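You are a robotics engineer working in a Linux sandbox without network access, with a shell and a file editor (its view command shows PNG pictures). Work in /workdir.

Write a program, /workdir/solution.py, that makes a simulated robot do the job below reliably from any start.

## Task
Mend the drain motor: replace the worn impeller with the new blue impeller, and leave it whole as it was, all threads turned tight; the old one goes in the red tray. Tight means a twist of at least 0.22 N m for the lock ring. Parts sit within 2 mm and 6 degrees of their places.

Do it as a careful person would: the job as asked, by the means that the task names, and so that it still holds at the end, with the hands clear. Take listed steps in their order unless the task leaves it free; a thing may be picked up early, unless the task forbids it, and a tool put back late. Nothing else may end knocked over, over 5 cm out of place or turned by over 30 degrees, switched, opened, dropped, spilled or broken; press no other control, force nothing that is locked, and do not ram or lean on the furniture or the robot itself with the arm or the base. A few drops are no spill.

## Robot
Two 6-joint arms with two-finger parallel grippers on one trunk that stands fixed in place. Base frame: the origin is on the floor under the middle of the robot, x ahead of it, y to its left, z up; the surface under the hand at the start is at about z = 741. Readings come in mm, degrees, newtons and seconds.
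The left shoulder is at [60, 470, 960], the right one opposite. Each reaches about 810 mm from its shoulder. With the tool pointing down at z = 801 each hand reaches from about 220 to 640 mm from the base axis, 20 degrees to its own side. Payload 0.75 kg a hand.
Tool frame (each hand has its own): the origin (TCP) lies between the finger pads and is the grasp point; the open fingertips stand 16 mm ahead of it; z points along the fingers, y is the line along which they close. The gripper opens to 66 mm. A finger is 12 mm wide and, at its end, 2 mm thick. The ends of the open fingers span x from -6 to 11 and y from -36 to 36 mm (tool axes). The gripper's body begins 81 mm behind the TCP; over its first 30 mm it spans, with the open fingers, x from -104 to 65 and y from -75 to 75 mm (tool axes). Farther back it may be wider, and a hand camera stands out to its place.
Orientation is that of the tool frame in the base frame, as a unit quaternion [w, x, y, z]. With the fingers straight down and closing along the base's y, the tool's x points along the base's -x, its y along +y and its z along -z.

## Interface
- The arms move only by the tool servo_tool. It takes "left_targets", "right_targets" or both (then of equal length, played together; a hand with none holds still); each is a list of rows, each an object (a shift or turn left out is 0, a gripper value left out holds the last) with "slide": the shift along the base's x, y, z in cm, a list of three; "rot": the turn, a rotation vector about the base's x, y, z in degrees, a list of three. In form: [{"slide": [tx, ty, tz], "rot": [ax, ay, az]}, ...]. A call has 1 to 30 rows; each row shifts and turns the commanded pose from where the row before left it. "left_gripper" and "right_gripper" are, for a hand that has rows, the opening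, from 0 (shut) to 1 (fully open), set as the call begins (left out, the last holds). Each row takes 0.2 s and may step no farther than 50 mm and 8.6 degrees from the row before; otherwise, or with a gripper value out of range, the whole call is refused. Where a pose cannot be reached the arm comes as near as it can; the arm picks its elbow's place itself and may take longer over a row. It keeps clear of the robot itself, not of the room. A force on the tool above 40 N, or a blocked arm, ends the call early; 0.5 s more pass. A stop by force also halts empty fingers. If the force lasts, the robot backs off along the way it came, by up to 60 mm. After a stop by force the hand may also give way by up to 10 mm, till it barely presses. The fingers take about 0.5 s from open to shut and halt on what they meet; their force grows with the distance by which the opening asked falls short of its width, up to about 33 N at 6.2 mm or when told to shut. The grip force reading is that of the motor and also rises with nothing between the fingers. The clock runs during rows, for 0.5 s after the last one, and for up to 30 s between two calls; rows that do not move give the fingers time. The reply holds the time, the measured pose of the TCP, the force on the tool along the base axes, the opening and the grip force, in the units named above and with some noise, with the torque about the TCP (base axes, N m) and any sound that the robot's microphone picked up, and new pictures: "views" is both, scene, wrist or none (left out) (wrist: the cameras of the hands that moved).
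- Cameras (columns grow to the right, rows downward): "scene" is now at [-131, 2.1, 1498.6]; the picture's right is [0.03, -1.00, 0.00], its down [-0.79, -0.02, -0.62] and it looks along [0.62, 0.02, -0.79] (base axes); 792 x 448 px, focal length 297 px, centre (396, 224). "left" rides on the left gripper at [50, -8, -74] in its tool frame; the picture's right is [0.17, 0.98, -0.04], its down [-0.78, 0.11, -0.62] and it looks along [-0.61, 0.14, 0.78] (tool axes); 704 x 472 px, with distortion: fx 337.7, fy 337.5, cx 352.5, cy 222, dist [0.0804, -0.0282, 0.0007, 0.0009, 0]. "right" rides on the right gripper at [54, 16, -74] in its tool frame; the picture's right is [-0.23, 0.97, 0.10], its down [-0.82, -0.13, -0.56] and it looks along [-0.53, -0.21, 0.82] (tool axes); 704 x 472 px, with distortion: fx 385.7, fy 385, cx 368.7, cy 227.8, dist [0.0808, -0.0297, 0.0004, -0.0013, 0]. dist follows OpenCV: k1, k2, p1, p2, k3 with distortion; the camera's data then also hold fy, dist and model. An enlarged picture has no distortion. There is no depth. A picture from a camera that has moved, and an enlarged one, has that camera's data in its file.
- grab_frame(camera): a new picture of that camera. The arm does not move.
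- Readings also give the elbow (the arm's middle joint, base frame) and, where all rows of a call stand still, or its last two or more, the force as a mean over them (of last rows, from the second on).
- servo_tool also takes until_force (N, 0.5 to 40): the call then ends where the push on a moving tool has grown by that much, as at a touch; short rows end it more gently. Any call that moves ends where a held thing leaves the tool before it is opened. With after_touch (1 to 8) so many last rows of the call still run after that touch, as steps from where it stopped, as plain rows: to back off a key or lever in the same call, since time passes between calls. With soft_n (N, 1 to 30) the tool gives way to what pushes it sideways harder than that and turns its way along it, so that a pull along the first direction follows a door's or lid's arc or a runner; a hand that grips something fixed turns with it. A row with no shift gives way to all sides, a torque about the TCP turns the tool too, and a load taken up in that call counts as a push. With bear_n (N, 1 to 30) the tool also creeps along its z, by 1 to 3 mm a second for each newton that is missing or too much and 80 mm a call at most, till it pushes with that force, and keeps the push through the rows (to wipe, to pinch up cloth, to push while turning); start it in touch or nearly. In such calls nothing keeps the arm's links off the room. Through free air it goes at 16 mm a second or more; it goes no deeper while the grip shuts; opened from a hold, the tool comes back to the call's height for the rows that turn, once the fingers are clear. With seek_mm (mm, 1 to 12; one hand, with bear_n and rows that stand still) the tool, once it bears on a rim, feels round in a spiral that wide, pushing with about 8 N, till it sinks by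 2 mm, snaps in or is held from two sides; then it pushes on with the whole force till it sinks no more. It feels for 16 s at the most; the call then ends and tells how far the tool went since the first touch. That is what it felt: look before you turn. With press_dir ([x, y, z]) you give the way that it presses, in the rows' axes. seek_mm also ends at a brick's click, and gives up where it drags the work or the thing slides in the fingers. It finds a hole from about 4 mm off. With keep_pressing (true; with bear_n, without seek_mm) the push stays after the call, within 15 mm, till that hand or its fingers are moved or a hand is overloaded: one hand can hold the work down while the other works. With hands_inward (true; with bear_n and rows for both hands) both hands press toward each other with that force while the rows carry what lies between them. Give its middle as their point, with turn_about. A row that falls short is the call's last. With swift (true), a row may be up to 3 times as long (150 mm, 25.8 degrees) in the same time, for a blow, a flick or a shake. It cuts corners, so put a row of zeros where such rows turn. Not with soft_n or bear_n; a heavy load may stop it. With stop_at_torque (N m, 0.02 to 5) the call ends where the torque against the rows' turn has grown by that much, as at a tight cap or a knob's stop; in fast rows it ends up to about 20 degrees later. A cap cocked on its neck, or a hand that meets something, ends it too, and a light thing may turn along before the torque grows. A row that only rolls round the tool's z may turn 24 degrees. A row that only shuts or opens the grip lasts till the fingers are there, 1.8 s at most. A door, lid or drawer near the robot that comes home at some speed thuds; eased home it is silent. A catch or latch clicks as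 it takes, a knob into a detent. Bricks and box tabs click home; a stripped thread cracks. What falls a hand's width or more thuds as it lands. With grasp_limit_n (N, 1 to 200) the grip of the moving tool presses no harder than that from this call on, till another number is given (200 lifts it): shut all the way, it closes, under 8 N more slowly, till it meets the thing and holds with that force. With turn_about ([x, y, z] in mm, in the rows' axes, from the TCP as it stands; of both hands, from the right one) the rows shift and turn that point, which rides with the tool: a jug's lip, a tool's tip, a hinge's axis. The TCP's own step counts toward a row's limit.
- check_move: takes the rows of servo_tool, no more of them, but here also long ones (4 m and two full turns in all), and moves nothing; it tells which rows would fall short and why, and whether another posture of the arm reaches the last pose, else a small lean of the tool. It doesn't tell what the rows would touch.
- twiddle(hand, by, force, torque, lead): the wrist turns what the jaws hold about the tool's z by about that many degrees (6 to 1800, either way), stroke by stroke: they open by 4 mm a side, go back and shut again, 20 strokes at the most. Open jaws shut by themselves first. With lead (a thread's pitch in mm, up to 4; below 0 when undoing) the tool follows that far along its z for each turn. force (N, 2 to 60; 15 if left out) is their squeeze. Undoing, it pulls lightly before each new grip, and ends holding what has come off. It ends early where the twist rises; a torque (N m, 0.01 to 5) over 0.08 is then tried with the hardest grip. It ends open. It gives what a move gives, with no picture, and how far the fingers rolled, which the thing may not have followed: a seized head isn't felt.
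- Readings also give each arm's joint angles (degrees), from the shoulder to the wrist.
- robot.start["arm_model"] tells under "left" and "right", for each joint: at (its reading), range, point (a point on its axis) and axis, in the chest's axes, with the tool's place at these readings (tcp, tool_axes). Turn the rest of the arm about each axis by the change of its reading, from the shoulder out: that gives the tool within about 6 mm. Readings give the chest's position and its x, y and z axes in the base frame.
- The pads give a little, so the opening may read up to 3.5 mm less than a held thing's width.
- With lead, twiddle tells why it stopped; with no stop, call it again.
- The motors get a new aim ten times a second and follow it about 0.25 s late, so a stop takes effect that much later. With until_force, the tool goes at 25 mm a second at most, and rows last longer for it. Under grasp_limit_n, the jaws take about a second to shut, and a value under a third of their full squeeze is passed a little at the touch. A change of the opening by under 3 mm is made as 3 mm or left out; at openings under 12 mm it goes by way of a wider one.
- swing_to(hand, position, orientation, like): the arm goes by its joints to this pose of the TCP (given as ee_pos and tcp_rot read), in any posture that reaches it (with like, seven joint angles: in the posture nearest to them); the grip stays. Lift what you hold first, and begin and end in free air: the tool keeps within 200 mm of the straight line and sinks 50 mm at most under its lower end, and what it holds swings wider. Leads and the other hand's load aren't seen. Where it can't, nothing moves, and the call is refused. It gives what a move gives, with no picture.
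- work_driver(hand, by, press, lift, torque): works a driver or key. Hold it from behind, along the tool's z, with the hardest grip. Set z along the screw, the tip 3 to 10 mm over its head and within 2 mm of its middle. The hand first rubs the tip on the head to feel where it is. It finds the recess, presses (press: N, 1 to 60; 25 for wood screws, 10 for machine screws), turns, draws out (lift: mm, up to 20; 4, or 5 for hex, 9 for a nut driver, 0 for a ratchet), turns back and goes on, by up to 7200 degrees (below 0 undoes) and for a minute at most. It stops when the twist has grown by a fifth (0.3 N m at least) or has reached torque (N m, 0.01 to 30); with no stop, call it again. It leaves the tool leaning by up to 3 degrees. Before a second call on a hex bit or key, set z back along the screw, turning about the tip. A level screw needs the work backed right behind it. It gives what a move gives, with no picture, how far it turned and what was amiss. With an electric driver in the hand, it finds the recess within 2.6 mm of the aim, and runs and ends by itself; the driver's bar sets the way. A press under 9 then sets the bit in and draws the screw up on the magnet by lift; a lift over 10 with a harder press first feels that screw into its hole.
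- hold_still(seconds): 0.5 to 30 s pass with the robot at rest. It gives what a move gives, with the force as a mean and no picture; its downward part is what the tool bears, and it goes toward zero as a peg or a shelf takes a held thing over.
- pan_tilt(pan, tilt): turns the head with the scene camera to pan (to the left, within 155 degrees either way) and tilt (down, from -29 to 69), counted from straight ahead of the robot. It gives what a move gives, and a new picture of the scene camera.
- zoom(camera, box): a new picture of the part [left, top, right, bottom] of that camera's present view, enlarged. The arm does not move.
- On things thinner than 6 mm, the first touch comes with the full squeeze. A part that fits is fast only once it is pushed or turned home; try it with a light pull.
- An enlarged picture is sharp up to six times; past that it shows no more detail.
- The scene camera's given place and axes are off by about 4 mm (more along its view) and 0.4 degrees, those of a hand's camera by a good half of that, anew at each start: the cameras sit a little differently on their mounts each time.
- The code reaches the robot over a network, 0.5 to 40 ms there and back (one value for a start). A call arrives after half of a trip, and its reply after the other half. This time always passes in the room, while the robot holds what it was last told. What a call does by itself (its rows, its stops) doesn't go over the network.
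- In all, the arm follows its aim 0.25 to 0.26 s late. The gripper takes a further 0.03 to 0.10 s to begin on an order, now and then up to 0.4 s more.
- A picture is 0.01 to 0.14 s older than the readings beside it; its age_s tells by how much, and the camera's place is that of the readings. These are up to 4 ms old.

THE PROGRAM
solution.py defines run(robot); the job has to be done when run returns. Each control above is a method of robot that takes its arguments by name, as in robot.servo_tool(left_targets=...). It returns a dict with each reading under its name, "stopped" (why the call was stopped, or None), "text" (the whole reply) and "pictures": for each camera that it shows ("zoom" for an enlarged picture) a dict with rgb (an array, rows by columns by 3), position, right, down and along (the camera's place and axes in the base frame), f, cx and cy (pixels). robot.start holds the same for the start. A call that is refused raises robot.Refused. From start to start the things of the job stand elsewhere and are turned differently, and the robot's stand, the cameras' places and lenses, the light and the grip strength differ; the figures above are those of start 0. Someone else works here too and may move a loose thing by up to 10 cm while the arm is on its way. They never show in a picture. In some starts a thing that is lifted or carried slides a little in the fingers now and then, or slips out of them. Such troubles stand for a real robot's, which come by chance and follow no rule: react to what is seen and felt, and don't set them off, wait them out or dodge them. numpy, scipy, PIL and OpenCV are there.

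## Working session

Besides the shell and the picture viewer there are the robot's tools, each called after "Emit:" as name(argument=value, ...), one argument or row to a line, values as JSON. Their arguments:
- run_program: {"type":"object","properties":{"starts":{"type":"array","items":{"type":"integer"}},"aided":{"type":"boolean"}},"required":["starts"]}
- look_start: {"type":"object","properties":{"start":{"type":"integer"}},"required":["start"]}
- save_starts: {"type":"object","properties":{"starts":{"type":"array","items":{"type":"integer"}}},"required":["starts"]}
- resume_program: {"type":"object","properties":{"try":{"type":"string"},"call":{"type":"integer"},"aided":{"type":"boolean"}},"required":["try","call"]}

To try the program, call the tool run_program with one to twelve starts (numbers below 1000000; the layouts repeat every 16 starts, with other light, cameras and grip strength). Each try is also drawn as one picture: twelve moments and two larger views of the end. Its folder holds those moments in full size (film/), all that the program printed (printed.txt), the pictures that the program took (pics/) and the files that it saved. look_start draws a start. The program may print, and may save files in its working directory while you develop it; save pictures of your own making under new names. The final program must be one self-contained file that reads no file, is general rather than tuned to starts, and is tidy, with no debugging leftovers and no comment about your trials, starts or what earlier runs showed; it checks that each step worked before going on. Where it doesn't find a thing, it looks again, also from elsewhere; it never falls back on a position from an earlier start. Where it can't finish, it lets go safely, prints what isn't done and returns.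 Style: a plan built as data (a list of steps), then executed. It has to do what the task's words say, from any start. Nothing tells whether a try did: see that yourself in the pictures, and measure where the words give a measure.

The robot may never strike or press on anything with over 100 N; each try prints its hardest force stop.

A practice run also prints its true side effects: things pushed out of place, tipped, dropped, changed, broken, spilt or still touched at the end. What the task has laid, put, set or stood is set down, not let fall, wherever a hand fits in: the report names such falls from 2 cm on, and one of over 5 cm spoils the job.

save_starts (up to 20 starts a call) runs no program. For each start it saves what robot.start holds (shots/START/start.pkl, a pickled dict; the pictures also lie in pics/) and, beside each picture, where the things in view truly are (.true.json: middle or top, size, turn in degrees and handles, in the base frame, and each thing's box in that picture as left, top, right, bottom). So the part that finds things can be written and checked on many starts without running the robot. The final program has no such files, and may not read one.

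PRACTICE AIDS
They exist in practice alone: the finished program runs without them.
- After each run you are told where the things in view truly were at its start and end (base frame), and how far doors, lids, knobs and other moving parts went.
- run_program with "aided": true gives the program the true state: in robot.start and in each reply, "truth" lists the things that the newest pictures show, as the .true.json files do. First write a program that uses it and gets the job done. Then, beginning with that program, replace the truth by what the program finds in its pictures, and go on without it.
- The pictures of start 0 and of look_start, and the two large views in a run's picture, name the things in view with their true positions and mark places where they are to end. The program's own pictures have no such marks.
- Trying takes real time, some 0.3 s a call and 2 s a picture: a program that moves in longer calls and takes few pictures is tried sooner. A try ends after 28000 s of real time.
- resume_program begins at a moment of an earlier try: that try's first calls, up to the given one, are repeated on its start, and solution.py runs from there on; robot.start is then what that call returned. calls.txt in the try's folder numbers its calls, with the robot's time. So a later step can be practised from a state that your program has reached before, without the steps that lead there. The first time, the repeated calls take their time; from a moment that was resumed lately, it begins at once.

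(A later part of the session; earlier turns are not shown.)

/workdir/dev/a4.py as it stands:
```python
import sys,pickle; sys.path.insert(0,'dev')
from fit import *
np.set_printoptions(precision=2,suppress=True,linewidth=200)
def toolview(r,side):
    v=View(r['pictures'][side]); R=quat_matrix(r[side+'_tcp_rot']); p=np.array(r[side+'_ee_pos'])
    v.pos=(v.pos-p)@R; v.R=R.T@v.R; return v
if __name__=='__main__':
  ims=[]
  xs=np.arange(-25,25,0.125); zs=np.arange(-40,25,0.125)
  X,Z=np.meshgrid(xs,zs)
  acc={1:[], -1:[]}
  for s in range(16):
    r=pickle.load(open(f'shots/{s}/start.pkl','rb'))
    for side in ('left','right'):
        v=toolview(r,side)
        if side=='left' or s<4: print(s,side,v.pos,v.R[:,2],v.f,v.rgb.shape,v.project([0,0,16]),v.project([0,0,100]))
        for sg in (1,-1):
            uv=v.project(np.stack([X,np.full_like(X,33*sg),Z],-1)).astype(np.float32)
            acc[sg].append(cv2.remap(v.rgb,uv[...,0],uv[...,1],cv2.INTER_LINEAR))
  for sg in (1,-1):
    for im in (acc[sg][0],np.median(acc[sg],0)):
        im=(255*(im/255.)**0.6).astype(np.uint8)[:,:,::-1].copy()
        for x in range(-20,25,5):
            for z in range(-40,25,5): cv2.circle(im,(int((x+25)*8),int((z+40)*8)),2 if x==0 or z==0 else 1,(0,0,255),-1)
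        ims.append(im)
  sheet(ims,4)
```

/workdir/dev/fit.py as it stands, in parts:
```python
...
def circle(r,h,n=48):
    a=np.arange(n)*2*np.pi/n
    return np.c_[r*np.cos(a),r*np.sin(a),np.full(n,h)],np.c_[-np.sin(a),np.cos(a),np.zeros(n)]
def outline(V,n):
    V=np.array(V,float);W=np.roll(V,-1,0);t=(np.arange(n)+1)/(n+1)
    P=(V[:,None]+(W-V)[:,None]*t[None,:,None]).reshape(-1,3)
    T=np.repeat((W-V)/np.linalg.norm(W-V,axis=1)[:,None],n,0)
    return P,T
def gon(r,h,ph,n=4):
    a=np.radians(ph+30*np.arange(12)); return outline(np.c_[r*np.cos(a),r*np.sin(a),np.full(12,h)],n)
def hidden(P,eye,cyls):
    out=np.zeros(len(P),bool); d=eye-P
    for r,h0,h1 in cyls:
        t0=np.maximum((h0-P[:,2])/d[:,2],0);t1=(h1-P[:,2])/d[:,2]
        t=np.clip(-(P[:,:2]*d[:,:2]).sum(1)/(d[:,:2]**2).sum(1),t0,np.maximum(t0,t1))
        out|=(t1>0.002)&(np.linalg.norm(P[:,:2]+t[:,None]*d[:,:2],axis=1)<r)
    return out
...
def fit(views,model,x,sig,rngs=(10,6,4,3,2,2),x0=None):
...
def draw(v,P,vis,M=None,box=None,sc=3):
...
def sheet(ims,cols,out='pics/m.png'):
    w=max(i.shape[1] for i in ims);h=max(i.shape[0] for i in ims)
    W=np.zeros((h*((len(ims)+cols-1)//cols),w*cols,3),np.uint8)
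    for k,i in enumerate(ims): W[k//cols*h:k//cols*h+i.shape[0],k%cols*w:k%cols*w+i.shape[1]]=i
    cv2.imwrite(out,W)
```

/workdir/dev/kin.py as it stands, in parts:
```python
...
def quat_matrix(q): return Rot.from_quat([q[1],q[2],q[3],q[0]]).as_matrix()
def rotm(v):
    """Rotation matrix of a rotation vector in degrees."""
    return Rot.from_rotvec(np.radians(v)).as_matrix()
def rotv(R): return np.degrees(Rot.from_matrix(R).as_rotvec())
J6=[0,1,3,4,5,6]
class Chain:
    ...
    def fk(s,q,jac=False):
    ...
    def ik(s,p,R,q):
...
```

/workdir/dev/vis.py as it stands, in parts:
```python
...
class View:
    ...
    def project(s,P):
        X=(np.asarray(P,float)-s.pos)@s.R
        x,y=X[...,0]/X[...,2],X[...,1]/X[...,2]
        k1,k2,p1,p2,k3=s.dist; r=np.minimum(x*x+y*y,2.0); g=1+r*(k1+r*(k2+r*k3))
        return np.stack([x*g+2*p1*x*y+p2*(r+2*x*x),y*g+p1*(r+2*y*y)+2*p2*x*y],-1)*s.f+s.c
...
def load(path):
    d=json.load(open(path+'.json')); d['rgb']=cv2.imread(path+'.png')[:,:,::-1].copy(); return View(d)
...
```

```bash
cd /workdir && cat > dev/arm.py <<'EOF'
from kin import *
class Arm:
    def __init__(s,robot,side):
        s.robot=robot; s.side=side
        s.chain=Chain(robot.start['arm_model'][side],np.array(robot.start['chest position']))
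        s.band=np.array([0.25,0.8,0.58,0.25,0.27,0.25]); s.slack=np.zeros(6)
        s.read(robot.start)
    def read(s,r):
        g=lambda k: np.array(r[f'{s.side}_{k}'],float)
        q=g('joint angles')[J6]; s.p=g('ee_pos')
        p,R,J,P=s.chain.fk(q,True)
        A=np.vstack([J[:3]/0.1,J[3:]/0.06,np.eye(6)/0.04]); b=np.r_[(s.p-p)/0.1,rotv(quat_matrix(g('tcp_rot'))@R.T)/0.06,np.zeros(6)]
        s.q=q+np.linalg.lstsq(A,b,rcond=None)[0]; s.p,s.R=s.chain.fk(s.q)
        s.force=g('force'); s.torque=g('wrist_torque'); s.width=float(g('gripper_width')); s.r=r
        return r
    def follow(s,qs,grip=None,lead=True,rest=1,**kw):
        q0=s.q; cmd=[q0+s.slack]; prev=q0
        for q in qs:
            d=q-prev; prev=q
            cmd.append(q+(s.band*np.clip(d*len(qs)/0.06,-1,1) if lead else s.slack))
        poses=[s.chain.fk(q) for q in cmd]
        rows=[{'slide':((b[0]-a[0])/10).tolist(),'rot':rotv(b[1]@a[1].T).tolist()} for a,b in zip(poses,poses[1:])]+[{}]*rest
        if grip is not None: kw[s.side+'_gripper']=float(np.clip(grip/66,0,1))
        r=s.read(s.robot.servo_tool(**{s.side+'_targets':rows},**kw))
        s.raw=cmd[-1]-s.q
        moved=s.q-q0
        s.slack=np.where(np.abs(moved)>0.15,np.sign(moved)*s.band,np.clip(s.raw,-s.band,s.band))
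        if r['stopped']: s.slack=np.zeros(6)
        return r
    def move(s,p,R=None,step=25,**kw):
        R=s.R if R is None else R
        p=np.array(p,float); w=rotv(R@s.R.T)
        n=int(max(np.linalg.norm(p-s.p)/step,np.linalg.norm(w)/6))+1
        if n>28:
            s.move((p+s.p)/2,rotm(w/2)@s.R,step,**{k:v for k,v in kw.items() if k!='views'}); return s.move(p,R,step,**kw)
        qs=[];q=s.q
        for k in range(1,n+1):
            q=s.chain.ik(s.p+(p-s.p)*k/n,rotm(w*k/n)@s.R,q); qs.append(q)
        return s.follow(qs,**kw)
    def rows(s,rows,grip=None,**kw):
        if grip is not None: kw[s.side+'_gripper']=float(np.clip(grip/66,0,1))
        return s.read(s.robot.servo_tool(**{s.side+'_targets':rows},**kw))
    def learn(s):
        d=np.array([2,-3,2.5,2,2,2.]); out=[]
        for sg in (1,-1,1,-1):
            q0=s.q; s.follow([q0+sg*d*k/4 for k in range(1,5)],lead=False)
            out.append((np.abs(d)-np.abs(s.q-q0))/2)
        s.band=np.mean(out[1:],0); s.slack=-np.sign(d)*s.band
        return np.array(out[1:])
    def say(s,tag=''):
        r=s.r; extra=[l for l in r['text'].split('\n') if not l.startswith(('time_s','left_','right_','chest','head','left joints','right joints'))]
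        print(f"{tag} t{r['time_s']} p{s.p.round(1)} rot{rotv(s.R@DOWN.T).round(1)} F{s.force} T{s.torque} w{s.width} g{r[s.side+'_gripper_force']}",*extra)
DOWN=np.diag([-1.,1,-1])
EOF
cat > solution.py <<'EOF'
import sys,pickle; sys.path.insert(0,'/workdir/dev')
from arm import *
np.set_printoptions(precision=2,suppress=True,linewidth=200)
def run(robot):
    T={t['name']:t for t in robot.start['truth']}
    L=Arm(robot,'left');R=Arm(robot,'right'); log=[]
    c=np.array(T['lock ring']['centre'])
    R.move([330,-280,1000],DOWN)
    L.move(c+[-40,130,30],DOWN)
    for w in (66,50,35,20,8,0): log.append(L.rows([{}]*3,grip=w,views='wrist'))
    L.move(c+[0,130,100],DOWN,grip=66)
    L.move(c+[0,0,100],DOWN)
    print(L.learn())
    rng=np.random.default_rng(0); E=[]
    for a in (1,1,1,1,2,2,2,2,5,5,5,5,15,15,15):
        g=c+[0,0,100]+rng.normal(size=3)*a
        qg=L.chain.ik(g,DOWN,L.q); d=qg-L.q
        L.move(g,DOWN,step=8); E.append(np.r_[d,L.q-qg,L.p-g])
    pickle.dump((log,E),open('log.pkl','wb'))
    print(np.linalg.norm(np.array(E)[:,12:14],axis=1))
EOF
```

```text
(no output)
```

Emit:
run_program(
  starts=[0,2,4,8],
  aided=true,
)

```text
start 0: the program ran to its end; ended at 39 s after 29 calls; force stops 0; side effects: none; picture: runs/004_start0/film.png
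truly, at the start (base frame, mm): drain motor middle [390.0, 101.0, 786.0], turned -80.0 degrees; blue impeller middle [516.0, -56.0, 768.0], turned -17.0 degrees; pump cover middle [390.0, 101.0, 833.0], turned -80.0 degrees; lock ring middle [390.0, 101.0, 819.0], turned -80.0 degrees; worn impeller middle [390.0, 101.0, 818.0], turned -80.0 degrees; scrap top [388.0, -94.0, 755.0], turned -19.0 degrees; red tray middle [388.0, -94.0, 762.0], turned -19.0 degrees; drain motor parts board middle [381.0, 61.0, 751.0], turned -93.0 degrees; drain motor leaflet middle [705.0, 67.0, 873.0], turned -92.0 degrees
truly, at the end (base frame, mm): drain motor middle [390.0, 101.0, 786.0], turned -80.0 degrees; blue impeller middle [516.0, -56.0, 768.0], turned -17.0 degrees; pump cover middle [390.0, 101.0, 833.0], turned -80.0 degrees; lock ring middle [390.0, 101.0, 819.0], turned -80.0 degrees; scrap top [388.0, -94.0, 755.0], turned -19.0 degrees; drain motor parts board middle [381.0, 61.0, 751.0], turned -93.0 degrees; red tray middle [388.0, -94.0, 762.0], turned -19.0 degrees; drain motor leaflet middle [705.0, 67.0, 873.0], turned -92.0 degrees
[[ 0.24  0.76  0.6   0.25  0.04  0.24]
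 [ 0.17  0.57  0.25  0.24  0.28  0.26]
 [ 0.2   0.8   0.64  0.23 -0.05  0.2 ]]
[0.6  1.41 1.   1.03 1.06 1.48 1.43 1.03 0.65 0.64 0.66 1.61 2.48 2.92 2.57]

start 2: the program ran to its end; ended at 38 s after 29 calls; force stops 0; side effects: none; picture: runs/004_start2/film.png
truly, at the start (base frame, mm): drain motor middle [365.0, 91.0, 785.0], turned -54.0 degrees; blue impeller middle [516.0, 51.0, 767.0], turned 129.0 degrees; pump cover middle [365.0, 91.0, 832.0], turned -54.0 degrees; lock ring middle [365.0, 91.0, 818.0], turned -54.0 degrees; worn impeller middle [365.0, 91.0, 817.0], turned -54.0 degrees; scrap top [405.0, -123.0, 754.0], turned 114.0 degrees; red tray middle [405.0, -123.0, 761.0], turned 114.0 degrees; drain motor parts board middle [389.0, 92.0, 750.0], turned -83.0 degrees; drain motor leaflet middle [708.0, 47.0, 873.0], turned -84.0 degrees
truly, at the end (base frame, mm): drain motor middle [365.0, 91.0, 785.0], turned -54.0 degrees; blue impeller middle [516.0, 51.0, 767.0], turned 129.0 degrees; pump cover middle [365.0, 91.0, 832.0], turned -54.0 degrees; lock ring middle [365.0, 91.0, 818.0], turned -54.0 degrees; scrap top [405.0, -123.0, 754.0], turned 114.0 degrees; drain motor parts board middle [389.0, 92.0, 750.0], turned -83.0 degrees; red tray middle [405.0, -123.0, 761.0], turned 114.0 degrees; drain motor leaflet middle [708.0, 47.0, 873.0], turned -84.0 degrees
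[[0.17 0.74 0.52 0.26 0.11 0.06]
 [0.11 0.74 0.58 0.21 0.08 0.15]
 [0.24 0.77 0.5  0.09 0.31 0.25]]
[1.11 1.57 0.84 1.09 1.3  1.49 3.7  0.62 0.9  2.32 0.81 1.05 1.55 1.62 1.22]

start 4: the program ran to its end; ended at 39 s after 29 calls; force stops 0; side effects: none; picture: runs/004_start4/film.png
truly, at the start (base frame, mm): drain motor middle [397.0, 197.0, 799.0], turned -76.0 degrees; blue impeller middle [576.0, -1.0, 781.0], turned 150.0 degrees; pump cover middle [397.0, 197.0, 845.0], turned -76.0 degrees; lock ring middle [397.0, 197.0, 831.0], turned -76.0 degrees; worn impeller middle [397.0, 197.0, 830.0], turned -76.0 degrees; scrap top [433.0, -13.0, 769.0], turned -174.0 degrees; red tray middle [433.0, -13.0, 776.0], turned -174.0 degrees; drain motor parts board middle [444.0, 189.0, 765.0], turned -86.0 degrees; drain motor leaflet middle [742.0, 106.0, 887.0], turned -95.0 degrees
truly, at the end (base frame, mm): drain motor middle [397.0, 197.0, 799.0], turned -76.0 degrees; blue impeller middle [576.0, -1.0, 781.0], turned 150.0 degrees; pump cover middle [397.0, 197.0, 845.0], turned -76.0 degrees; lock ring middle [397.0, 197.0, 831.0], turned -76.0 degrees; scrap top [433.0, -13.0, 769.0], turned -174.0 degrees; drain motor parts board middle [444.0, 189.0, 765.0], turned -86.0 degrees; red tray middle [433.0, -13.0, 776.0], turned -174.0 degrees; drain motor leaflet middle [742.0, 106.0, 887.0], turned -95.0 degrees
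[[0.26 0.37 0.15 0.15 0.51 0.3 ]
 [0.25 0.49 0.31 0.1  0.4  0.32]
 [0.23 0.58 0.43 0.17 0.22 0.2 ]]
[1.06 1.51 0.71 3.04 3.45 3.92 1.55 2.06 3.69 1.66 1.75 3.98 2.46 2.4  3.3 ]

start 8: the program ran to its end; ended at 39 s after 29 calls; force stops 0; side effects: none; picture: runs/004_start8/film.png
truly, at the start (base frame, mm): drain motor middle [398.0, 170.0, 787.0], turned -47.0 degrees; blue impeller middle [538.0, -63.0, 765.0], turned -11.0 degrees; pump cover middle [398.0, 170.0, 832.0], turned -47.0 degrees; lock ring middle [398.0, 170.0, 819.0], turned -47.0 degrees; worn impeller middle [398.0, 170.0, 817.0], turned -47.0 degrees; scrap top [362.0, -70.0, 757.0], turned -178.0 degrees; red tray middle [362.0, -70.0, 764.0], turned -178.0 degrees; drain motor parts board middle [400.0, 90.0, 753.0], turned -96.0 degrees; drain motor leaflet middle [721.0, 5.0, 876.0], turned -97.0 degrees
truly, at the end (base frame, mm): drain motor middle [398.0, 170.0, 787.0], turned -47.0 degrees; blue impeller middle [538.0, -63.0, 765.0], turned -11.0 degrees; pump cover middle [398.0, 170.0, 832.0], turned -47.0 degrees; lock ring middle [398.0, 170.0, 819.0], turned -47.0 degrees; scrap top [362.0, -70.0, 757.0], turned -178.0 degrees; drain motor parts board middle [400.0, 90.0, 753.0], turned -96.0 degrees; red tray middle [362.0, -70.0, 764.0], turned -178.0 degrees; drain motor leaflet middle [721.0, 5.0, 876.0], turned -97.0 degrees
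[[0.19 0.65 0.4  0.25 0.25 0.3 ]
 [0.11 0.6  0.37 0.3  0.22 0.26]
 [0.07 0.55 0.4  0.25 0.19 0.16]]
[1.7  1.98 1.95 2.93 2.91 2.6  2.03 1.57 2.61 2.24 0.86 3.02 1.36 1.48 3.76]
```

```bash
cd /workdir && python3 -c "
import pickle,numpy as np
np.set_printoptions(precision=2,suppress=True,linewidth=200)
for s in (0,4):
    print(np.array(pickle.load(open(f'runs/004_start{s}/log.pkl','rb'))[1]))
"
```

```text
[[ -0.5   -1.83   0.32   0.28  -0.49  -0.36  -0.13   0.33  -0.4    0.36   0.3    0.16   0.34  -0.5   -0.85]
 [  0.17  -0.26   0.33  -0.36  -0.3   -0.13  -0.1    0.    -0.02  -0.14  -0.11  -0.06   1.3    0.55   0.07]
 [ -0.12  -0.01   0.24   0.14  -0.11  -0.16   0.13   0.     0.05  -0.05   0.02   0.05  -0.91  -0.42  -0.29]
 [  0.21  -0.15   0.06   0.05   0.02   0.3   -0.     0.04   0.06  -0.02   0.2   -0.2   -0.61   0.82  -0.65]
 [  0.28  -0.4    1.05   0.02  -0.95   0.48   0.11  -0.05  -0.02  -0.2   -0.26   0.46   0.49  -0.94   0.53]
 [ -0.34   0.49  -1.09   0.2    0.93  -0.68  -0.09  -0.01  -0.18   0.66   0.13  -0.35  -0.79  -1.26   1.05]
 [ -0.35  -0.18   0.43  -0.66  -0.19  -0.1    0.03   0.23  -0.08  -0.45  -0.16   0.08   1.41   0.24  -1.55]
 [  0.07   0.52  -1.38   0.45   0.87   0.02  -0.03  -0.21   0.16   0.16   0.11  -0.02  -0.9    0.5    1.  ]
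 [ -0.27   0.4    0.39  -0.16  -0.84  -0.28   0.13  -0.07   0.2   -0.17  -0.17   0.29  -0.63  -0.17  -0.46]
 [  0.87  -1.01   0.67   0.17   0.37   0.71  -0.05  -0.06   0.01   0.26   0.11  -0.1   -0.63  -0.05   0.44]
 [ -0.01  -0.1    0.63  -0.26  -0.59   0.05   0.02  -0.19   0.32  -0.23  -0.32  -0.08   0.28   0.6    0.05]
 [ -0.85   0.8   -1.86   0.23   1.25  -0.75   0.05   0.26  -0.4    0.29   0.27  -0.22  -0.55  -1.51  -0.25]
 [  1.27  -1.98   1.34  -0.29   0.51   1.54  -0.12   0.05   0.17  -0.33   0.09   0.17   0.93   2.3   -1.25]
 [ -1.33   7.3  -14.87   0.33   7.26  -1.62   0.18   0.06  -0.18   0.26  -0.22   0.02  -0.91  -2.78   0.4 ]
 [ -2.35  -4.9   12.17  -0.26  -6.94  -2.2   -0.24  -0.06   0.29  -0.11  -0.18  -0.32   1.31   2.21  -0.98]]
[[ -0.24  -1.79   0.14  -0.7   -0.17  -0.15   0.13   0.49  -0.19  -0.     0.3    0.15  -0.89  -0.57  -2.73]
 [ -0.09  -0.43   0.15   0.    -0.33  -0.11  -0.11  -0.11  -0.15   0.07  -0.16  -0.2    1.46  -0.4    1.63]
 [ -0.14   0.18   0.27  -0.07  -0.02  -0.05   0.1   -0.19   0.21  -0.03  -0.19   0.08  -0.66  -0.29   0.39]
 [  0.28  -0.04  -0.02   0.03   0.22   0.29   0.06   0.01   0.02  -0.1    0.85   0.51  -2.42   1.85  -0.1 ]
 [  0.21  -0.34   1.01   0.1   -1.53  -0.24  -0.05   0.17  -0.53   0.08  -0.22  -0.18   2.74  -2.09   1.34]
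 [ -0.15   0.23  -0.46  -0.08   0.81  -0.02   0.08  -0.19   0.46  -0.22   0.46  -0.    -2.95   2.58  -0.86]
 [ -0.6    0.13  -0.44   0.22  -0.42  -0.51  -0.06  -0.12   0.28   0.06  -0.84   0.25   1.37  -0.73  -0.46]
 [  0.26   0.72  -1.39  -0.06   1.35  -0.06  -0.19   0.06  -0.25   0.05   0.81  -0.48  -0.43   2.01   0.8 ]
 [ -0.14   0.26   0.65  -0.05  -1.53   0.15   0.14  -0.14  -0.14   0.07  -0.76  -0.12   1.89  -3.16   1.82]
 [  0.9   -1.12   1.1   -0.07   1.06   1.16  -0.12   0.25  -0.     0.06   0.4    0.23  -0.71   1.49  -1.85]
 [  0.03  -0.33   0.52  -0.06  -0.82  -0.32  -0.05  -0.02  -0.    -0.21  -0.39   0.03   1.75  -0.08   0.15]
 [ -0.82   0.7   -1.56   0.21   1.27  -0.89  -0.05  -0.27   0.38   0.38   0.6   -0.23  -3.6    1.71   0.23]
 [  1.41  -1.72   0.63  -0.38   0.39   1.59   0.16   0.33  -0.52  -0.23   0.03   0.34   1.6   -1.86   0.13]
 [ -1.12   5.86 -11.14   0.23   5.44  -1.29   0.06  -0.2    0.63   0.09  -0.16   0.01  -2.26   0.8   -1.62]
 [ -2.96  -2.78   7.71  -0.09  -5.2   -2.9    0.01   0.16  -0.2   -0.02  -0.68  -0.04   2.64  -1.98  -0.2 ]]
```

```bash
cd /workdir && cat > solution.py <<'EOF'
import sys,pickle; sys.path.insert(0,'/workdir/dev')
from arm import *
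np.set_printoptions(precision=2,suppress=True,linewidth=200)
def run(robot):
    T={t['name']:t for t in robot.start['truth']}
    L=Arm(robot,'left');R=Arm(robot,'right'); log=[]
    c=np.array(T['lock ring']['centre'])
    R.move([330,-280,1000],DOWN)
    cmd=[L.q.copy()]
    def go(qs,tag,rest=0):
        poses=[L.chain.fk(q) for q in [cmd[0]]+list(qs)]
        rows=[{'slide':((b[0]-a[0])/10).tolist(),'rot':rotv(b[1]@a[1].T).tolist()} for a,b in zip(poses,poses[1:])]+[{}]*rest
        r=L.rows(rows); cmd[0]=qs[-1] if len(qs) else cmd[0]
        log.append((tag,cmd[0].copy(),L.q.copy(),L.force,L.torque,r['time_s']))
    q0=L.chain.ik(c+[0,0,100],DOWN,L.q); a=L.q.copy()
    go([a+(q0-a)*k/12 for k in range(1,13)],'go')
    go([],'rest',5)
    d=np.array([2,-3,2.5,2,2,2.])
    for rep in range(3):
        go([q0+d*k/4 for k in range(1,5)],'up'); go([],'rest',5)
        go([q0+d*(4-k)/4 for k in range(1,5)],'dn'); go([],'rest',5)
    for rep in range(2):
        go([q0+d*k/16 for k in range(1,17)],'slowup')
        go([q0+d*(16-k)/16 for k in range(1,17)],'slowdn')
    b=np.array([0.25,0.8,-0.58,0.25,0.27,0.25])
    for rep in range(6):
        sg=(-1)**rep
        go([q0+d*sg,q0+d*sg]+[q0+b*sg*(-1)**(k+1)*a for k,a in enumerate(np.linspace(2.5,0.5,14))]+[q0],'dither')
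    for rep in range(6):
        sg=(-1)**rep
        go([q0+d*sg,q0+d*sg]+[q0+b*sg*(-1)**(k+1)*a for k,a in enumerate(np.linspace(1.8,0.5,12)) for _ in (0,1)]+[q0],'dither2')
    pickle.dump(log,open('log.pkl','wb'))
EOF
```

```text
(no output)
```

Emit:
run_program(
  starts=[4],
  aided=true,
)

```text
start 4: the program ran to its end; ended at 99 s after 31 calls; force stops 0; side effects: none; picture: runs/005_start4/film.png
truly, at the start (base frame, mm): drain motor middle [397.0, 197.0, 799.0], turned -76.0 degrees; blue impeller middle [576.0, -1.0, 781.0], turned 150.0 degrees; pump cover middle [397.0, 197.0, 845.0], turned -76.0 degrees; lock ring middle [397.0, 197.0, 831.0], turned -76.0 degrees; worn impeller middle [397.0, 197.0, 830.0], turned -76.0 degrees; scrap top [433.0, -13.0, 769.0], turned -174.0 degrees; red tray middle [433.0, -13.0, 776.0], turned -174.0 degrees; drain motor parts board middle [444.0, 189.0, 765.0], turned -86.0 degrees; drain motor leaflet middle [742.0, 106.0, 887.0], turned -95.0 degrees
truly, at the end (base frame, mm): drain motor middle [397.0, 197.0, 799.0], turned -76.0 degrees; blue impeller middle [576.0, -1.0, 781.0], turned 150.0 degrees; pump cover middle [397.0, 197.0, 845.0], turned -76.0 degrees; lock ring middle [397.0, 197.0, 831.0], turned -76.0 degrees; worn impeller middle [397.0, 197.0, 830.0], turned -76.0 degrees; scrap top [433.0, -13.0, 769.0], turned -174.0 degrees; drain motor parts board middle [444.0, 189.0, 765.0], turned -86.0 degrees; red tray middle [433.0, -13.0, 776.0], turned -174.0 degrees; drain motor leaflet middle [742.0, 106.0, 887.0], turned -95.0 degrees
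```

```bash
cd /workdir && python3 -c "
import pickle,numpy as np
np.set_printoptions(precision=2,suppress=True,linewidth=200)
for t,c,q,f,tq,tm in pickle.load(open(f'runs/005_start4/log.pkl','rb')): print(t,tm,c-q,f)
"
```

```text
go 5.9 [ 0.24  0.36 -0.97  0.05 -0.23  0.02] [-6.6  4.7 -0.2]
rest 7.4 [ 0.25  0.33 -1.01  0.05 -0.03  0.03] [-3.3  2.8 -1.1]
up 8.8 [ 0.25 -0.75 -0.15  0.46  0.47 -0.17] [ 5.2 -3.6 -0.1]
rest 10.3 [ 0.27 -0.7  -0.19  0.25  0.43 -0.18] [ 5.1 -4.5 -0.1]
dn 11.6 [-0.28  0.44 -1.16  0.06  0.17 -0.38] [-4.7  4.3 -0.8]
rest 13.1 [-0.3   0.4  -1.12  0.13  0.15 -0.36] [-4.6  4.  -1.4]
up 14.5 [ 0.18 -0.56 -0.42  0.43  0.85  0.16] [ 6.2 -3.8 -0.7]
rest 16.0 [ 0.19 -0.52 -0.47  0.42  0.86  0.13] [ 5.4 -4.1  0. ]
dn 17.3 [-0.18  0.38 -1.   -0.07 -0.22 -0.27] [-5.8  4.  -0.8]
rest 18.9 [-0.18  0.33 -0.98  0.04 -0.02 -0.28] [-5.3  4.2 -2.2]
up 20.2 [ 0.17 -0.77 -0.08  0.36  0.46 -0.05] [ 6.1 -4.8 -0.5]
rest 21.7 [ 0.18 -0.73 -0.13  0.23  0.47 -0.17] [ 6.2 -4.6  0.2]
dn 23.1 [-0.19  0.56 -1.31 -0.27  0.28 -0.46] [-6.3  4.  -1.4]
rest 24.6 [-0.19  0.55 -1.3  -0.27  0.31 -0.46] [-5.1  4.2 -0.6]
slowup 28.3 [ 0.19 -0.53 -0.54  0.43  0.67 -0.25] [ 5.4 -4.6 -1.4]
slowdn 32.0 [-0.3   0.45 -1.16 -0.18  0.15 -0.57] [-5.9  4.   0. ]
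slowup 35.8 [ 0.1  -0.64 -0.51  0.54  0.64  0.16] [ 6.3 -3.8 -0.5]
slowdn 39.5 [-0.22  0.51 -1.31 -0.26  0.17 -0.47] [-5.2  4.5 -0.6]
dither 43.5 [-0.09 -0.07 -0.93  0.13  0.15 -0.05] [-1.7  1.8 -1. ]
dither 47.4 [ 0.01 -0.15 -0.78  0.13  0.28 -0.26] [-1.1  1.2 -1.2]
dither 51.3 [-0.08 -0.13 -0.9   0.05  0.27 -0.35] [-1.9  1.2 -1.8]
dither 55.3 [-0.11 -0.2  -0.73  0.13  0.16 -0.16] [-0.2 -1.  -0.7]
dither 59.2 [-0.08 -0.14 -0.76  0.13  0.47 -0.36] [-1.1  1.  -0.7]
dither 63.1 [ 0.06 -0.19 -0.7   0.21  0.36 -0.29] [ 1.9 -1.1  0.2]
dither2 69.0 [-0.   -0.16 -0.85  0.18  0.38 -0.17] [-0.4  1.2 -0.5]
dither2 75.0 [ 0.01 -0.08 -0.97  0.14  0.48 -0.05] [ 0.6  0.5 -0.8]
dither2 80.9 [-0.1  -0.29 -0.76  0.14  0.56 -0.16] [ 0.7 -1.2 -0.9]
dither2 86.8 [-0.02 -0.19 -0.93  0.21  0.5  -0.38] [ 0.3  0.9 -0.3]
dither2 92.8 [-0.05 -0.07 -1.04  0.09  0.41 -0.17] [-3.3  1.4 -0.5]
dither2 98.7 [-0.13 -0.18 -0.88  0.12  0.45 -0.23] [-0.4  0.3 -1.6]
```

```bash
cd /workdir && python3 -c "
import pickle,sys; sys.path.insert(0,'dev')
from kin import *
s=pickle.load(open('shots/4/start.pkl','rb'))
ch=Chain(s['arm_model']['left'],np.array(s['chest position']))
np.set_printoptions(precision=2,suppress=True,linewidth=200)
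for t,c,q,f,tq,tm in pickle.load(open(f'runs/005_start4/log.pkl','rb')):
    a=ch.fk(c);b=ch.fk(q); Z=rotm([0,0,q[0]])
    print(t,tm,Z@(b[0]-a[0]),Z@rotv(b[1]@a[1].T),Z@f)
"
```

```text
go 5.9 [-5.65  1.95 -2.11] [0.05 0.85 0.2 ] [-8.09 -0.47 -0.2 ]
rest 7.4 [-5.18  2.04 -2.48] [0.05 0.71 0.21] [-4.33  0.12 -1.1 ]
up 8.8 [ 0.61  3.37 -6.25] [0.45 0.43 0.29] [ 6.29  0.67 -0.1 ]
rest 10.3 [ 0.29  2.82 -6.04] [0.25 0.46 0.38] [ 6.8  -0.08 -0.1 ]
dn 11.6 [-5.17 -1.91 -2.41] [0.06 0.55 0.08] [-6.36  0.35 -0.8 ]
rest 13.1 [-5.05 -1.84 -2.48] [0.13 0.56 0.01] [-6.09  0.18 -1.4 ]
up 14.5 [ 0.59  2.77 -6.22] [ 0.41  0.12 -0.09] [ 7.18  1.18 -0.7 ]
rest 16.0 [ 0.42  2.8  -6.15] [ 0.4   0.12 -0.05] [6.77 0.43 0.  ]
dn 17.3 [-5.77 -1.63 -2.06] [-0.07  0.84  0.11] [-7.02 -0.56 -0.8 ]
rest 18.9 [-5.01 -1.27 -2.39] [0.03 0.68 0.08] [-6.76 -0.09 -2.2 ]
up 20.2 [ 0.92  2.47 -6.03] [0.35 0.39 0.12] [ 7.75  0.36 -0.5 ]
rest 21.7 [ 0.72  2.08 -5.97] [0.22 0.39 0.29] [7.7  0.57 0.2 ]
dn 23.1 [-5.54 -2.3  -2.24] [-0.25  0.47  0.36] [-7.41 -0.88 -1.4 ]
rest 24.6 [-5.38 -2.37 -2.26] [-0.26  0.44  0.35] [-6.61  0.03 -0.6 ]
slowup 28.3 [-0.62  2.86 -6.56] [0.42 0.4  0.33] [ 7.09  0.05 -1.4 ]
slowdn 32.0 [-5.25 -2.88 -2.33] [-0.17  0.56  0.33] [-7.1  -0.64  0.  ]
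slowup 35.8 [-0.64  2.5  -7.24] [ 0.51  0.5  -0.22] [ 7.25  1.25 -0.5 ]
slowdn 39.5 [-5.97 -2.57 -2.67] [-0.25  0.64  0.33] [-6.87  0.2  -0.6 ]
dither 43.5 [-4.35 -0.27 -5.09] [ 0.12  0.85 -0.08] [-2.45  0.33 -1.  ]
dither 47.4 [-3.16  0.48 -4.99] [0.13 0.65 0.23] [-1.61  0.24 -1.2 ]
dither 51.3 [-3.79 -0.47 -5.4 ] [0.05 0.76 0.25] [-2.23 -0.27 -1.8 ]
dither 55.3 [-3.32 -0.42 -5.07] [0.13 0.76 0.  ] [ 0.48 -0.9  -0.7 ]
dither 59.2 [-2.4  -0.19 -4.82] [0.13 0.43 0.23] [-1.48  0.08 -0.7 ]
dither 63.1 [-2.49  1.16 -4.89] [0.2  0.53 0.28] [2.17 0.34 0.2 ]
dither2 69.0 [-3.17  0.55 -5.41] [0.17 0.63 0.1 ] [-1.07  0.68 -0.5 ]
dither2 75.0 [-3.42  0.55 -5.39] [0.13 0.57 0.02] [ 0.15  0.77 -0.8 ]
dither2 80.9 [-2.13 -0.29 -5.91] [0.13 0.48 0.01] [ 1.3  -0.49 -0.9 ]
dither2 86.8 [-3.2   0.57 -5.99] [0.2  0.61 0.3 ] [-0.33  0.89 -0.3 ]
dither2 92.8 [-4.02 -0.1  -5.68] [0.08 0.7  0.09] [-3.44 -0.99 -0.5 ]
dither2 98.7 [-3.11 -0.6  -5.71] [0.11 0.61 0.07] [-0.5  -0.02 -1.6 ]
```

```bash
cd /workdir && cat > dev/a6.py <<'EOF'
import sys,pickle; sys.path.insert(0,'dev')
from a4 import *
def line(a,b,n):
    a=np.array(a,float);b=np.array(b,float)
    return a+(b-a)*np.linspace(0,1,n)[:,None],np.tile((b-a)/np.linalg.norm(b-a),(n,1))
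def fingers(D,w):
    h=w/2
    E=[line([D[0],h+D[1],-20],[D[2],h+D[3],13],14),line([0.5,h+D[10],D[4]],[7,h+D[10],D[5]],10),line([D[6],h+D[7],13],[D[8],h+D[9],-12],14)]
    P=np.vstack([e[0] for e in E]);T=np.vstack([e[1] for e in E])
    return np.vstack([P,P*[1,-1,1]]),np.vstack([T,T*[1,-1,1]]),np.r_[-np.ones(len(P)),np.ones(len(P))]
D=np.array([-6.5,0,-1.8,0,15.5,15.5,10,2,18,10.,0])
def coarse(vs):
    g=np.arange(-6,6.1,0.75); G=np.stack(np.meshgrid(g,g,g),-1).reshape(-1,3); sc=0
    for v,w in vs:
        P,T,pol=fingers(D,w)
        uv=v.project(P); t=v.project(P+.1*T)-uv; t/=np.linalg.norm(t,axis=1)[:,None]; n=np.c_[-t[:,1],t[:,0]]*pol[:,None]
        U=v.project(P[None]+G[:,None]); L=np.log(v.img.mean(2)+10)
        f=lambda U: cv2.remap(L,U[...,0].astype(np.float32),U[...,1].astype(np.float32),cv2.INTER_LINEAR)
        sc=sc+np.clip(f(U+2.5*n)-f(U-2.5*n),-.5,.5).mean(1)
    return G[sc.argmax()]
S=[]
for s in (0,2,4,8):
    S.append([(toolview(r,'left'),r['left_gripper_width']) for r in pickle.load(open(f'runs/004_start{s}/log.pkl','rb'))[0][:5]])
for s in range(16):
    r=pickle.load(open(f'shots/{s}/start.pkl','rb'))
    for side in ('left','right'): S.append([(toolview(r,side),66)])
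V=[(v,w,i) for i,vs in enumerate(S) for v,w in vs]
def mk(x,D,w=66):
    P,T,pol=fingers(D,w); return P+x[:3],T,pol,np.ones(len(P),bool)
X=[coarse(vs) for vs in S]
n=len(D)
x,r,M,sd=fit([v[0] for v in V],lambda x,k:mk(x[n+3*V[k][2]:],x[:n],V[k][1]),np.r_[D,np.ravel(X)],[3]*n+[1.8]*3*len(S),(6,4,3,2,2))
D=x[:n];X=x[n:].reshape(-1,3);print(D,sd[:n],(abs(r)<.5).mean(),len(r)); print(X.T[:,:4].T,X.std(0))
ims=[]
for v,w,i in V[:20]:
    x,res,M,sd=fit([v],lambda x,k:mk(x,D,w),X[i],[2]*3,(4,3,2,2)); print(i,w,x,(abs(res)<.5).sum(),len(res))
    if i==1 and w>30 or i==3 and w<30: P,_,_,vis=mk(x,D,w); ims.append(draw(v,P,vis,M[0],sc=1.2))
sheet(ims,3)
EOF
python3 dev/a6.py
```

```text
[-13.17   3.51  -1.31   0.23  16.47  16.44  10.48   3.33  15.49  14.4   -0.12] [0.32 0.04 0.32 0.04 0.3  0.3  0.3  0.16 0.3  0.15 0.02] 0.8764044943820225 2937
[[ 0.47  1.83 -2.75]
 [-2.63 -0.5   1.39]
 [-0.57 -0.35 -1.34]
 [ 0.88  2.59  0.92]] [1.9  1.88 1.89]
0 66.0 [ 0.33  1.83 -2.97] 54 61
0 49.9 [ 0.5   1.75 -3.26] 44 44
0 35.1 [ 0.27  1.82 -2.72] 55 60
0 20.0 [ 0.75  1.86 -3.2 ] 57 61
0 8.1 [ 0.7   1.78 -3.18] 58 58
1 65.9 [-2.65 -0.36  0.79] 65 66
1 50.0 [-2.62 -0.48  1.51] 67 67
1 34.9 [-2.62 -0.57  0.95] 61 62
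1 20.2 [-2.99 -0.46  2.19] 71 71
1 7.9 [-1.73 -0.9  -0.27] 60 64
2 66.1 [-0.83 -0.03 -0.95] 46 52
2 49.9 [-0.46 -0.41 -1.31] 55 63
2 35.1 [-0.82 -0.36 -0.83] 62 68
2 20.0 [-0.4  -0.39 -1.46] 64 64
2 8.1 [-0.48 -0.44 -1.71] 41 42
3 65.9 [0.9  2.62 0.92] 67 67
3 50.0 [1.02 2.45 0.68] 66 66
3 34.9 [1.1  2.16 0.48] 68 68
3 20.2 [0.6  2.63 1.37] 45 48
3 7.9 [ 1.26  2.48 -0.05] 37 38
```

View /workdir/pics/m.png

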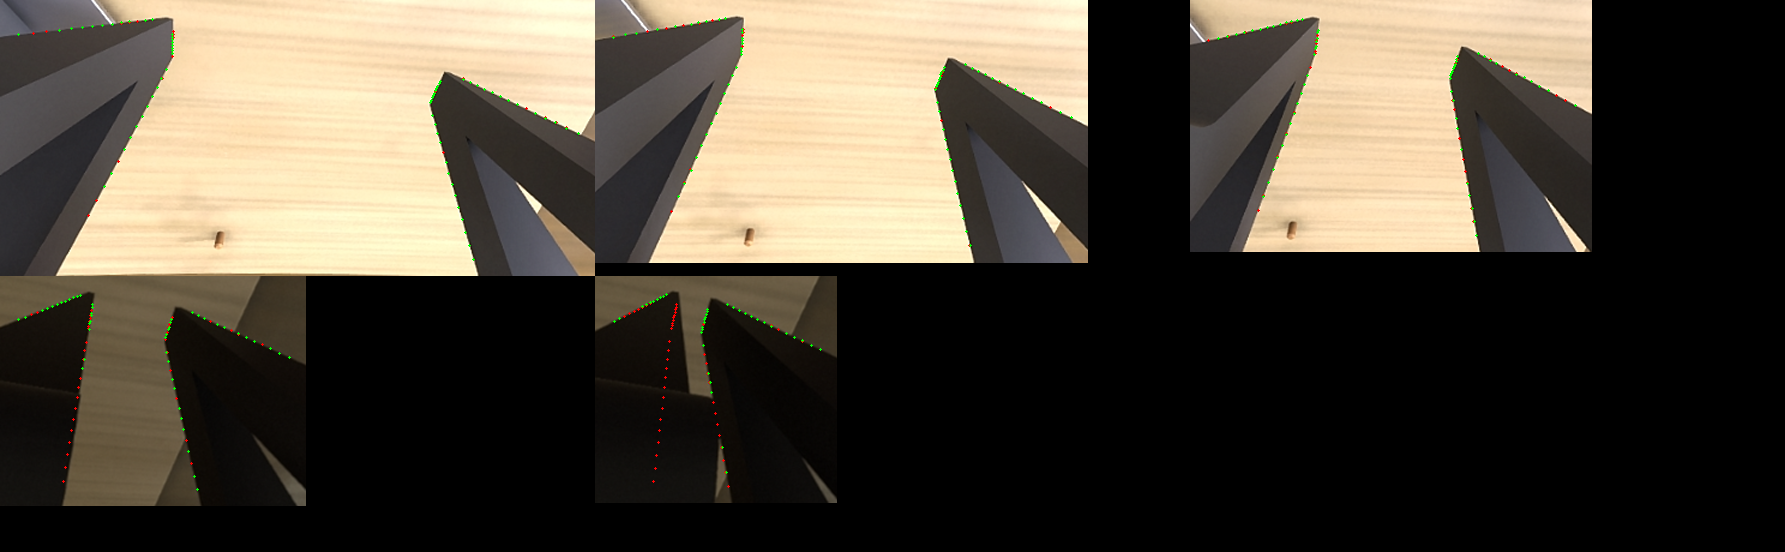

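```bash
cd /workdir && cat >> dev/arm.py <<'EOF'
SIGN=np.array([1,1,1,-1,-1,1.]); EPS=np.array([0.3,0.4,0.6,0.6,1.0,0.5])
def settle(s,p,R,tol=0.5,tries=4,**kw):
    errs=[]
    for i in range(tries):
        q=s.chain.ik(p,R,s.q)
        cmd=[s.q+s.slack,q-SIGN*(EPS+s.band),q-SIGN*(EPS+s.band),q-SIGN*(EPS+s.band),q+SIGN*(s.band-EPS/2),q+SIGN*s.band,q+SIGN*s.band,q+SIGN*s.band,q]
        poses=[s.chain.fk(q) for q in cmd]
        rows=[{'slide':((b[0]-a[0])/10).tolist(),'rot':rotv(b[1]@a[1].T).tolist()} for a,b in zip(poses,poses[1:])]
        s.rows(rows,**kw); s.slack=np.zeros(6)
        errs.append((s.p-p).round(1))
        if np.linalg.norm((s.p-p)[:2])<tol and abs((s.p-p)[2])<2*tol: break
    print('  settle',*errs)
Arm.settle=settle
EOF
cat > dev/ex.py <<'EOF'
from arm import *
from fit import *
np.set_printoptions(precision=2,suppress=True,linewidth=200)
D=np.array([9.65,12.37,17.52,29.2,78.15,0,3.6,62.7])
def body(D,eye):
    G,GT=gon(D[3],D[4],D[5]); near=((eye-G)[:,0]*GT[:,1]-(eye-G)[:,1]*GT[:,0])>0
    G2=G.copy(); G2[:,2]=D[7]
    parts=[(circle(D[0],106),1,1),(circle(D[1],106),-1,1),(circle(D[2],79),-1,1),((G,GT),1,~near),((G2,GT),1,near),(outline([[60,45,D[6]],[-60,45,D[6]],[-60,-45,D[6]],[60,-45,D[6]]],20),0,1)]
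    return np.vstack([p[0][0] for p in parts]),np.vstack([p[0][1] for p in parts]),np.concatenate([np.full(len(p[0][0]),p[1]) for p in parts]),np.concatenate([np.full(len(p[0][0]),p[2]) for p in parts])>0
def motorfit(v,c0,yaw,s):
    def mk(x,k):
        R=rotm(x[3:6])@rotm([0,0,yaw]); c=c0+x[:3]
        eye=(v.pos-c)@R/s
        P,T,pol,vis=body(D,eye); P=P-[0,0,79]
        vis&=~hidden(P,eye,[(12,0,27),(27.5,-17,-2)])
        return c+s*P@R.T,T@R.T,pol,vis
    best=None
    for dx in (-3,0,3):
      for dy in (-3,0,3):
        x,r,M,sd=fit([v],mk,[dx,dy,0,0,0,0],[5,5,5,3,3,3],(8,6,4,3,2,2))
        sc=(abs(r)<0.7).sum()
        if best is None or sc>best[0]: best=(sc,x)
    x=best[1];print('fit',best)
    return c0+x[:3],rotm(x[3:6])@rotm([0,0,yaw])
def look(A,off):
    r=A.read(A.robot.grab_frame(camera=A.side)) if False else A.robot.grab_frame(camera=A.side)
    v=View(r['pictures'][A.side]); v.pos=v.pos-A.R@off; return v
def szoom(robot,p,half=66):
    v=View(robot.start['pictures']['scene']) if 'scene' in robot.start['pictures'] else load('/workdir/start0/pics/000_scene')
    u=v.project(p); h=half*448/792
    return robot.zoom(camera='scene',box=[int(u[0]-half),int(u[1]-h),int(u[0]+half),int(u[1]+h)])
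def tr(r,*names):
    for t in r['truth']:
        if t['name'] in names: print('   truth',t['name'],t['centre'],t['yaw'],t['tilt'])
OFF=np.array([0.47,1.83,-2.75])
EOF
cat > solution.py <<'EOF'
import sys,pickle; sys.path.insert(0,'/workdir/dev')
from ex import *
def run(robot):
    L=Arm(robot,'left');R=Arm(robot,'right'); s=0.963
    L.band=np.array([0.22,0.7,0.5,0.25,0.25,0.22])
    c0=np.array([390,101,827.2])
    R.move([330,-280,1000],DOWN)
    L.move(c0+[0,0,60],rotm([0,0,-5])@DOWN)
    c,M=motorfit(look(L,OFF),c0,-80,s)
    G=M@rotm([0,0,75])@DOWN
    L.move(c+M[:,2]*35,G); L.settle(c+M[:,2]*30,G)
    c,M=motorfit(look(L,OFF),c0,-80,s)
    G=M@rotm([0,0,75])@DOWN
    L.settle(c+M[:,2]*24,G)
    L.move(c+M[:,2]*2,G,step=6); L.say('down'); print(L.p-c)
    L.settle(c+M[:,2]*2,G)
    look(L,OFF); szoom(robot,c)
    L.rows([{}]*3,grip=0,views='wrist'); L.say('grip')
    for i in range(6):
        r=L.rows([{'rot':list(M[:,2]*5)}]*3); L.say('turn'); tr(robot.grab_frame(camera='left'),'drain motor','lock ring','pump cover')
    r=L.read(robot.twiddle(hand='left',by=-360,lead=-3,force=20)); L.say('tw');tr(robot.grab_frame(camera='left'),'drain motor','lock ring','pump cover')
    szoom(robot,c)
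    r=L.read(robot.twiddle(hand='left',by=-720,lead=-3,force=20)); L.say('tw');tr(robot.grab_frame(camera='left'),'drain motor','lock ring','pump cover')
    szoom(robot,c)
EOF
```

```text
(no output)
```

Emit:
run_program(
  starts=[0],
  aided=true,
)

```text
start 0: the program ran to its end; ended at 162 s after 39 calls; force stops 0; side effects: none; picture: runs/006_start0/film.png
truly, at the start (base frame, mm): drain motor middle [390.0, 101.0, 786.0], turned -80.0 degrees; blue impeller middle [516.0, -56.0, 768.0], turned -17.0 degrees; pump cover middle [390.0, 101.0, 833.0], turned -80.0 degrees; lock ring middle [390.0, 101.0, 819.0], turned -80.0 degrees; worn impeller middle [390.0, 101.0, 818.0], turned -80.0 degrees; scrap top [388.0, -94.0, 755.0], turned -19.0 degrees; red tray middle [388.0, -94.0, 762.0], turned -19.0 degrees; drain motor parts board middle [381.0, 61.0, 751.0], turned -93.0 degrees; drain motor leaflet middle [705.0, 67.0, 873.0], turned -92.0 degrees
truly, at the end (base frame, mm): drain motor middle [391.0, 108.0, 786.0], turned -49.0 degrees; blue impeller middle [516.0, -56.0, 768.0], turned -17.0 degrees; pump cover middle [390.0, 108.0, 833.0], turned 30.0 degrees; lock ring middle [391.0, 108.0, 820.0], turned 68.0 degrees; scrap top [388.0, -94.0, 755.0], turned -19.0 degrees; drain motor parts board middle [381.0, 61.0, 751.0], turned -93.0 degrees; red tray middle [388.0, -94.0, 762.0], turned -19.0 degrees; drain motor leaflet middle [705.0, 67.0, 873.0], turned -92.0 degrees
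1] [ 0.  -1.7  0.2]
down t25.1 p[385.5  96.4 830. ] rot[-0.1 -1.7 -5.7] F[0.4 0.1 1.9] T[0.08 0.01 0.04] w66.0 g0.0
[-2.64 -0.88  2.68]
  settle [1.9 1.5 0.3] [-1.7 -0.9 -0.7] [ 0.7  0.7 -0.2] [-1.2  2.2 -1. ]
grip t35.1 p[385.3  97.8 828.3] rot[ 0.3 -1.2 -5.5] F[-3.1  3.4 -0.1] T[ 0.02 -0.14  0.  ] w53.8 g32.7
turn t36.2 p[382.9  95.4 828.3] rot[ 0.4 -1.5  8.4] F[-3.8  4.5  0.7] T[-0.09  0.15 -0.22] w53.8 g33.3
   truth drain motor [387.0, 99.0, 786.0] -69.0 0
   truth pump cover [387.0, 99.0, 833.0] -69.0 0
   truth lock ring [387.0, 99.0, 819.0] -66.0 0
turn t37.5 p[383.9  95.9 828.3] rot[ 0.3 -1.8 23.7] F[-1.9  1.6  0.2] T[ 0.16  0.25 -0.09] w53.8 g33.1
   truth drain motor [387.0, 100.0, 786.0] -68.0 0
   truth pump cover [387.0, 100.0, 833.0] -68.0 0
   truth lock ring [387.0, 100.0, 819.0] -51.0 0
turn t38.7 p[385.8  98.9 828.8] rot[ 0.5 -2.2 39.2] F[-5.2  5.5  0.9] T[-0.1   0.1  -0.08] w53.8 g33.4
   truth drain motor [389.0, 104.0, 786.0] -64.0 0
   truth pump cover [389.0, 104.0, 833.0] -64.0 0
   truth lock ring [389.0, 104.0, 819.0] -35.0 0
turn t39.8 p[387.   99.7 828.7] rot[ 0.8 -2.5 54.2] F[-4.2  6.6 -1.2] T[ 0.03  0.31 -0.08] w53.8 g32.5
   truth drain motor [390.0, 105.0, 786.0] -62.0 0
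   truth pump cover [389.0, 105.0, 833.0] -62.0 0
   truth lock ring [389.0, 105.0, 819.0] -20.0 0
turn t41.0 p[387.4 100.3 829.1] rot[ 0.8 -2.8 69.2] F[-4.   7.2 -0.2] T[-0.05  0.13 -0.1 ] w53.8 g32.9
   truth drain motor [390.0, 106.0, 786.0] -61.0 1
   truth pump cover [389.0, 106.0, 834.0] -61.0 1
   truth lock ring [389.0, 106.0, 820.0] -5.0 1
turn t42.2 p[387.8 100.6 829.5] rot[ 0.8 -3.2 84.3] F[-4.1  6.7  0.7] T[-0.04  0.21 -0.09] w53.8 g33.1
   truth drain motor [390.0, 107.0, 787.0] -60.0 1
   truth pump cover [389.0, 106.0, 834.0] -60.0 1
   truth lock ring [389.0, 106.0, 820.0] 10.0 1
tw t93.4 p[390.1  95.6 843.5] rot[ 1.2 -2.6  9.3] F[ 1.5 -2.3  2.7] T[ 0.09 -0.06  0.04] w65.8 g0.0 stopped: the force on the tool changed by as much as was asked; the commanded pose is now the measured one fingers rolled: -31.0 strokes: 2
   truth drain motor [391.0, 108.0, 786.0] -59.0 0
   truth pump cover [392.0, 109.0, 833.0] -59.0 0
   truth lock ring [391.0, 108.0, 820.0] 40.0 0
tw t162.3 p[394.4 100.7 824.5] rot[  0.2  -1.8 126.2] F[-0.3  0.4  0.9] T[ 0.   -0.06 -0.03] w66.0 g0.0 fingers rolled: -93.0 strokes: 5
   truth drain motor [391.0, 108.0, 786.0] -49.0 0
   truth pump cover [390.0, 108.0, 833.0] 30.0 0
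   truth lock ring [391.0, 108.0, 820.0] 68.0 0
```

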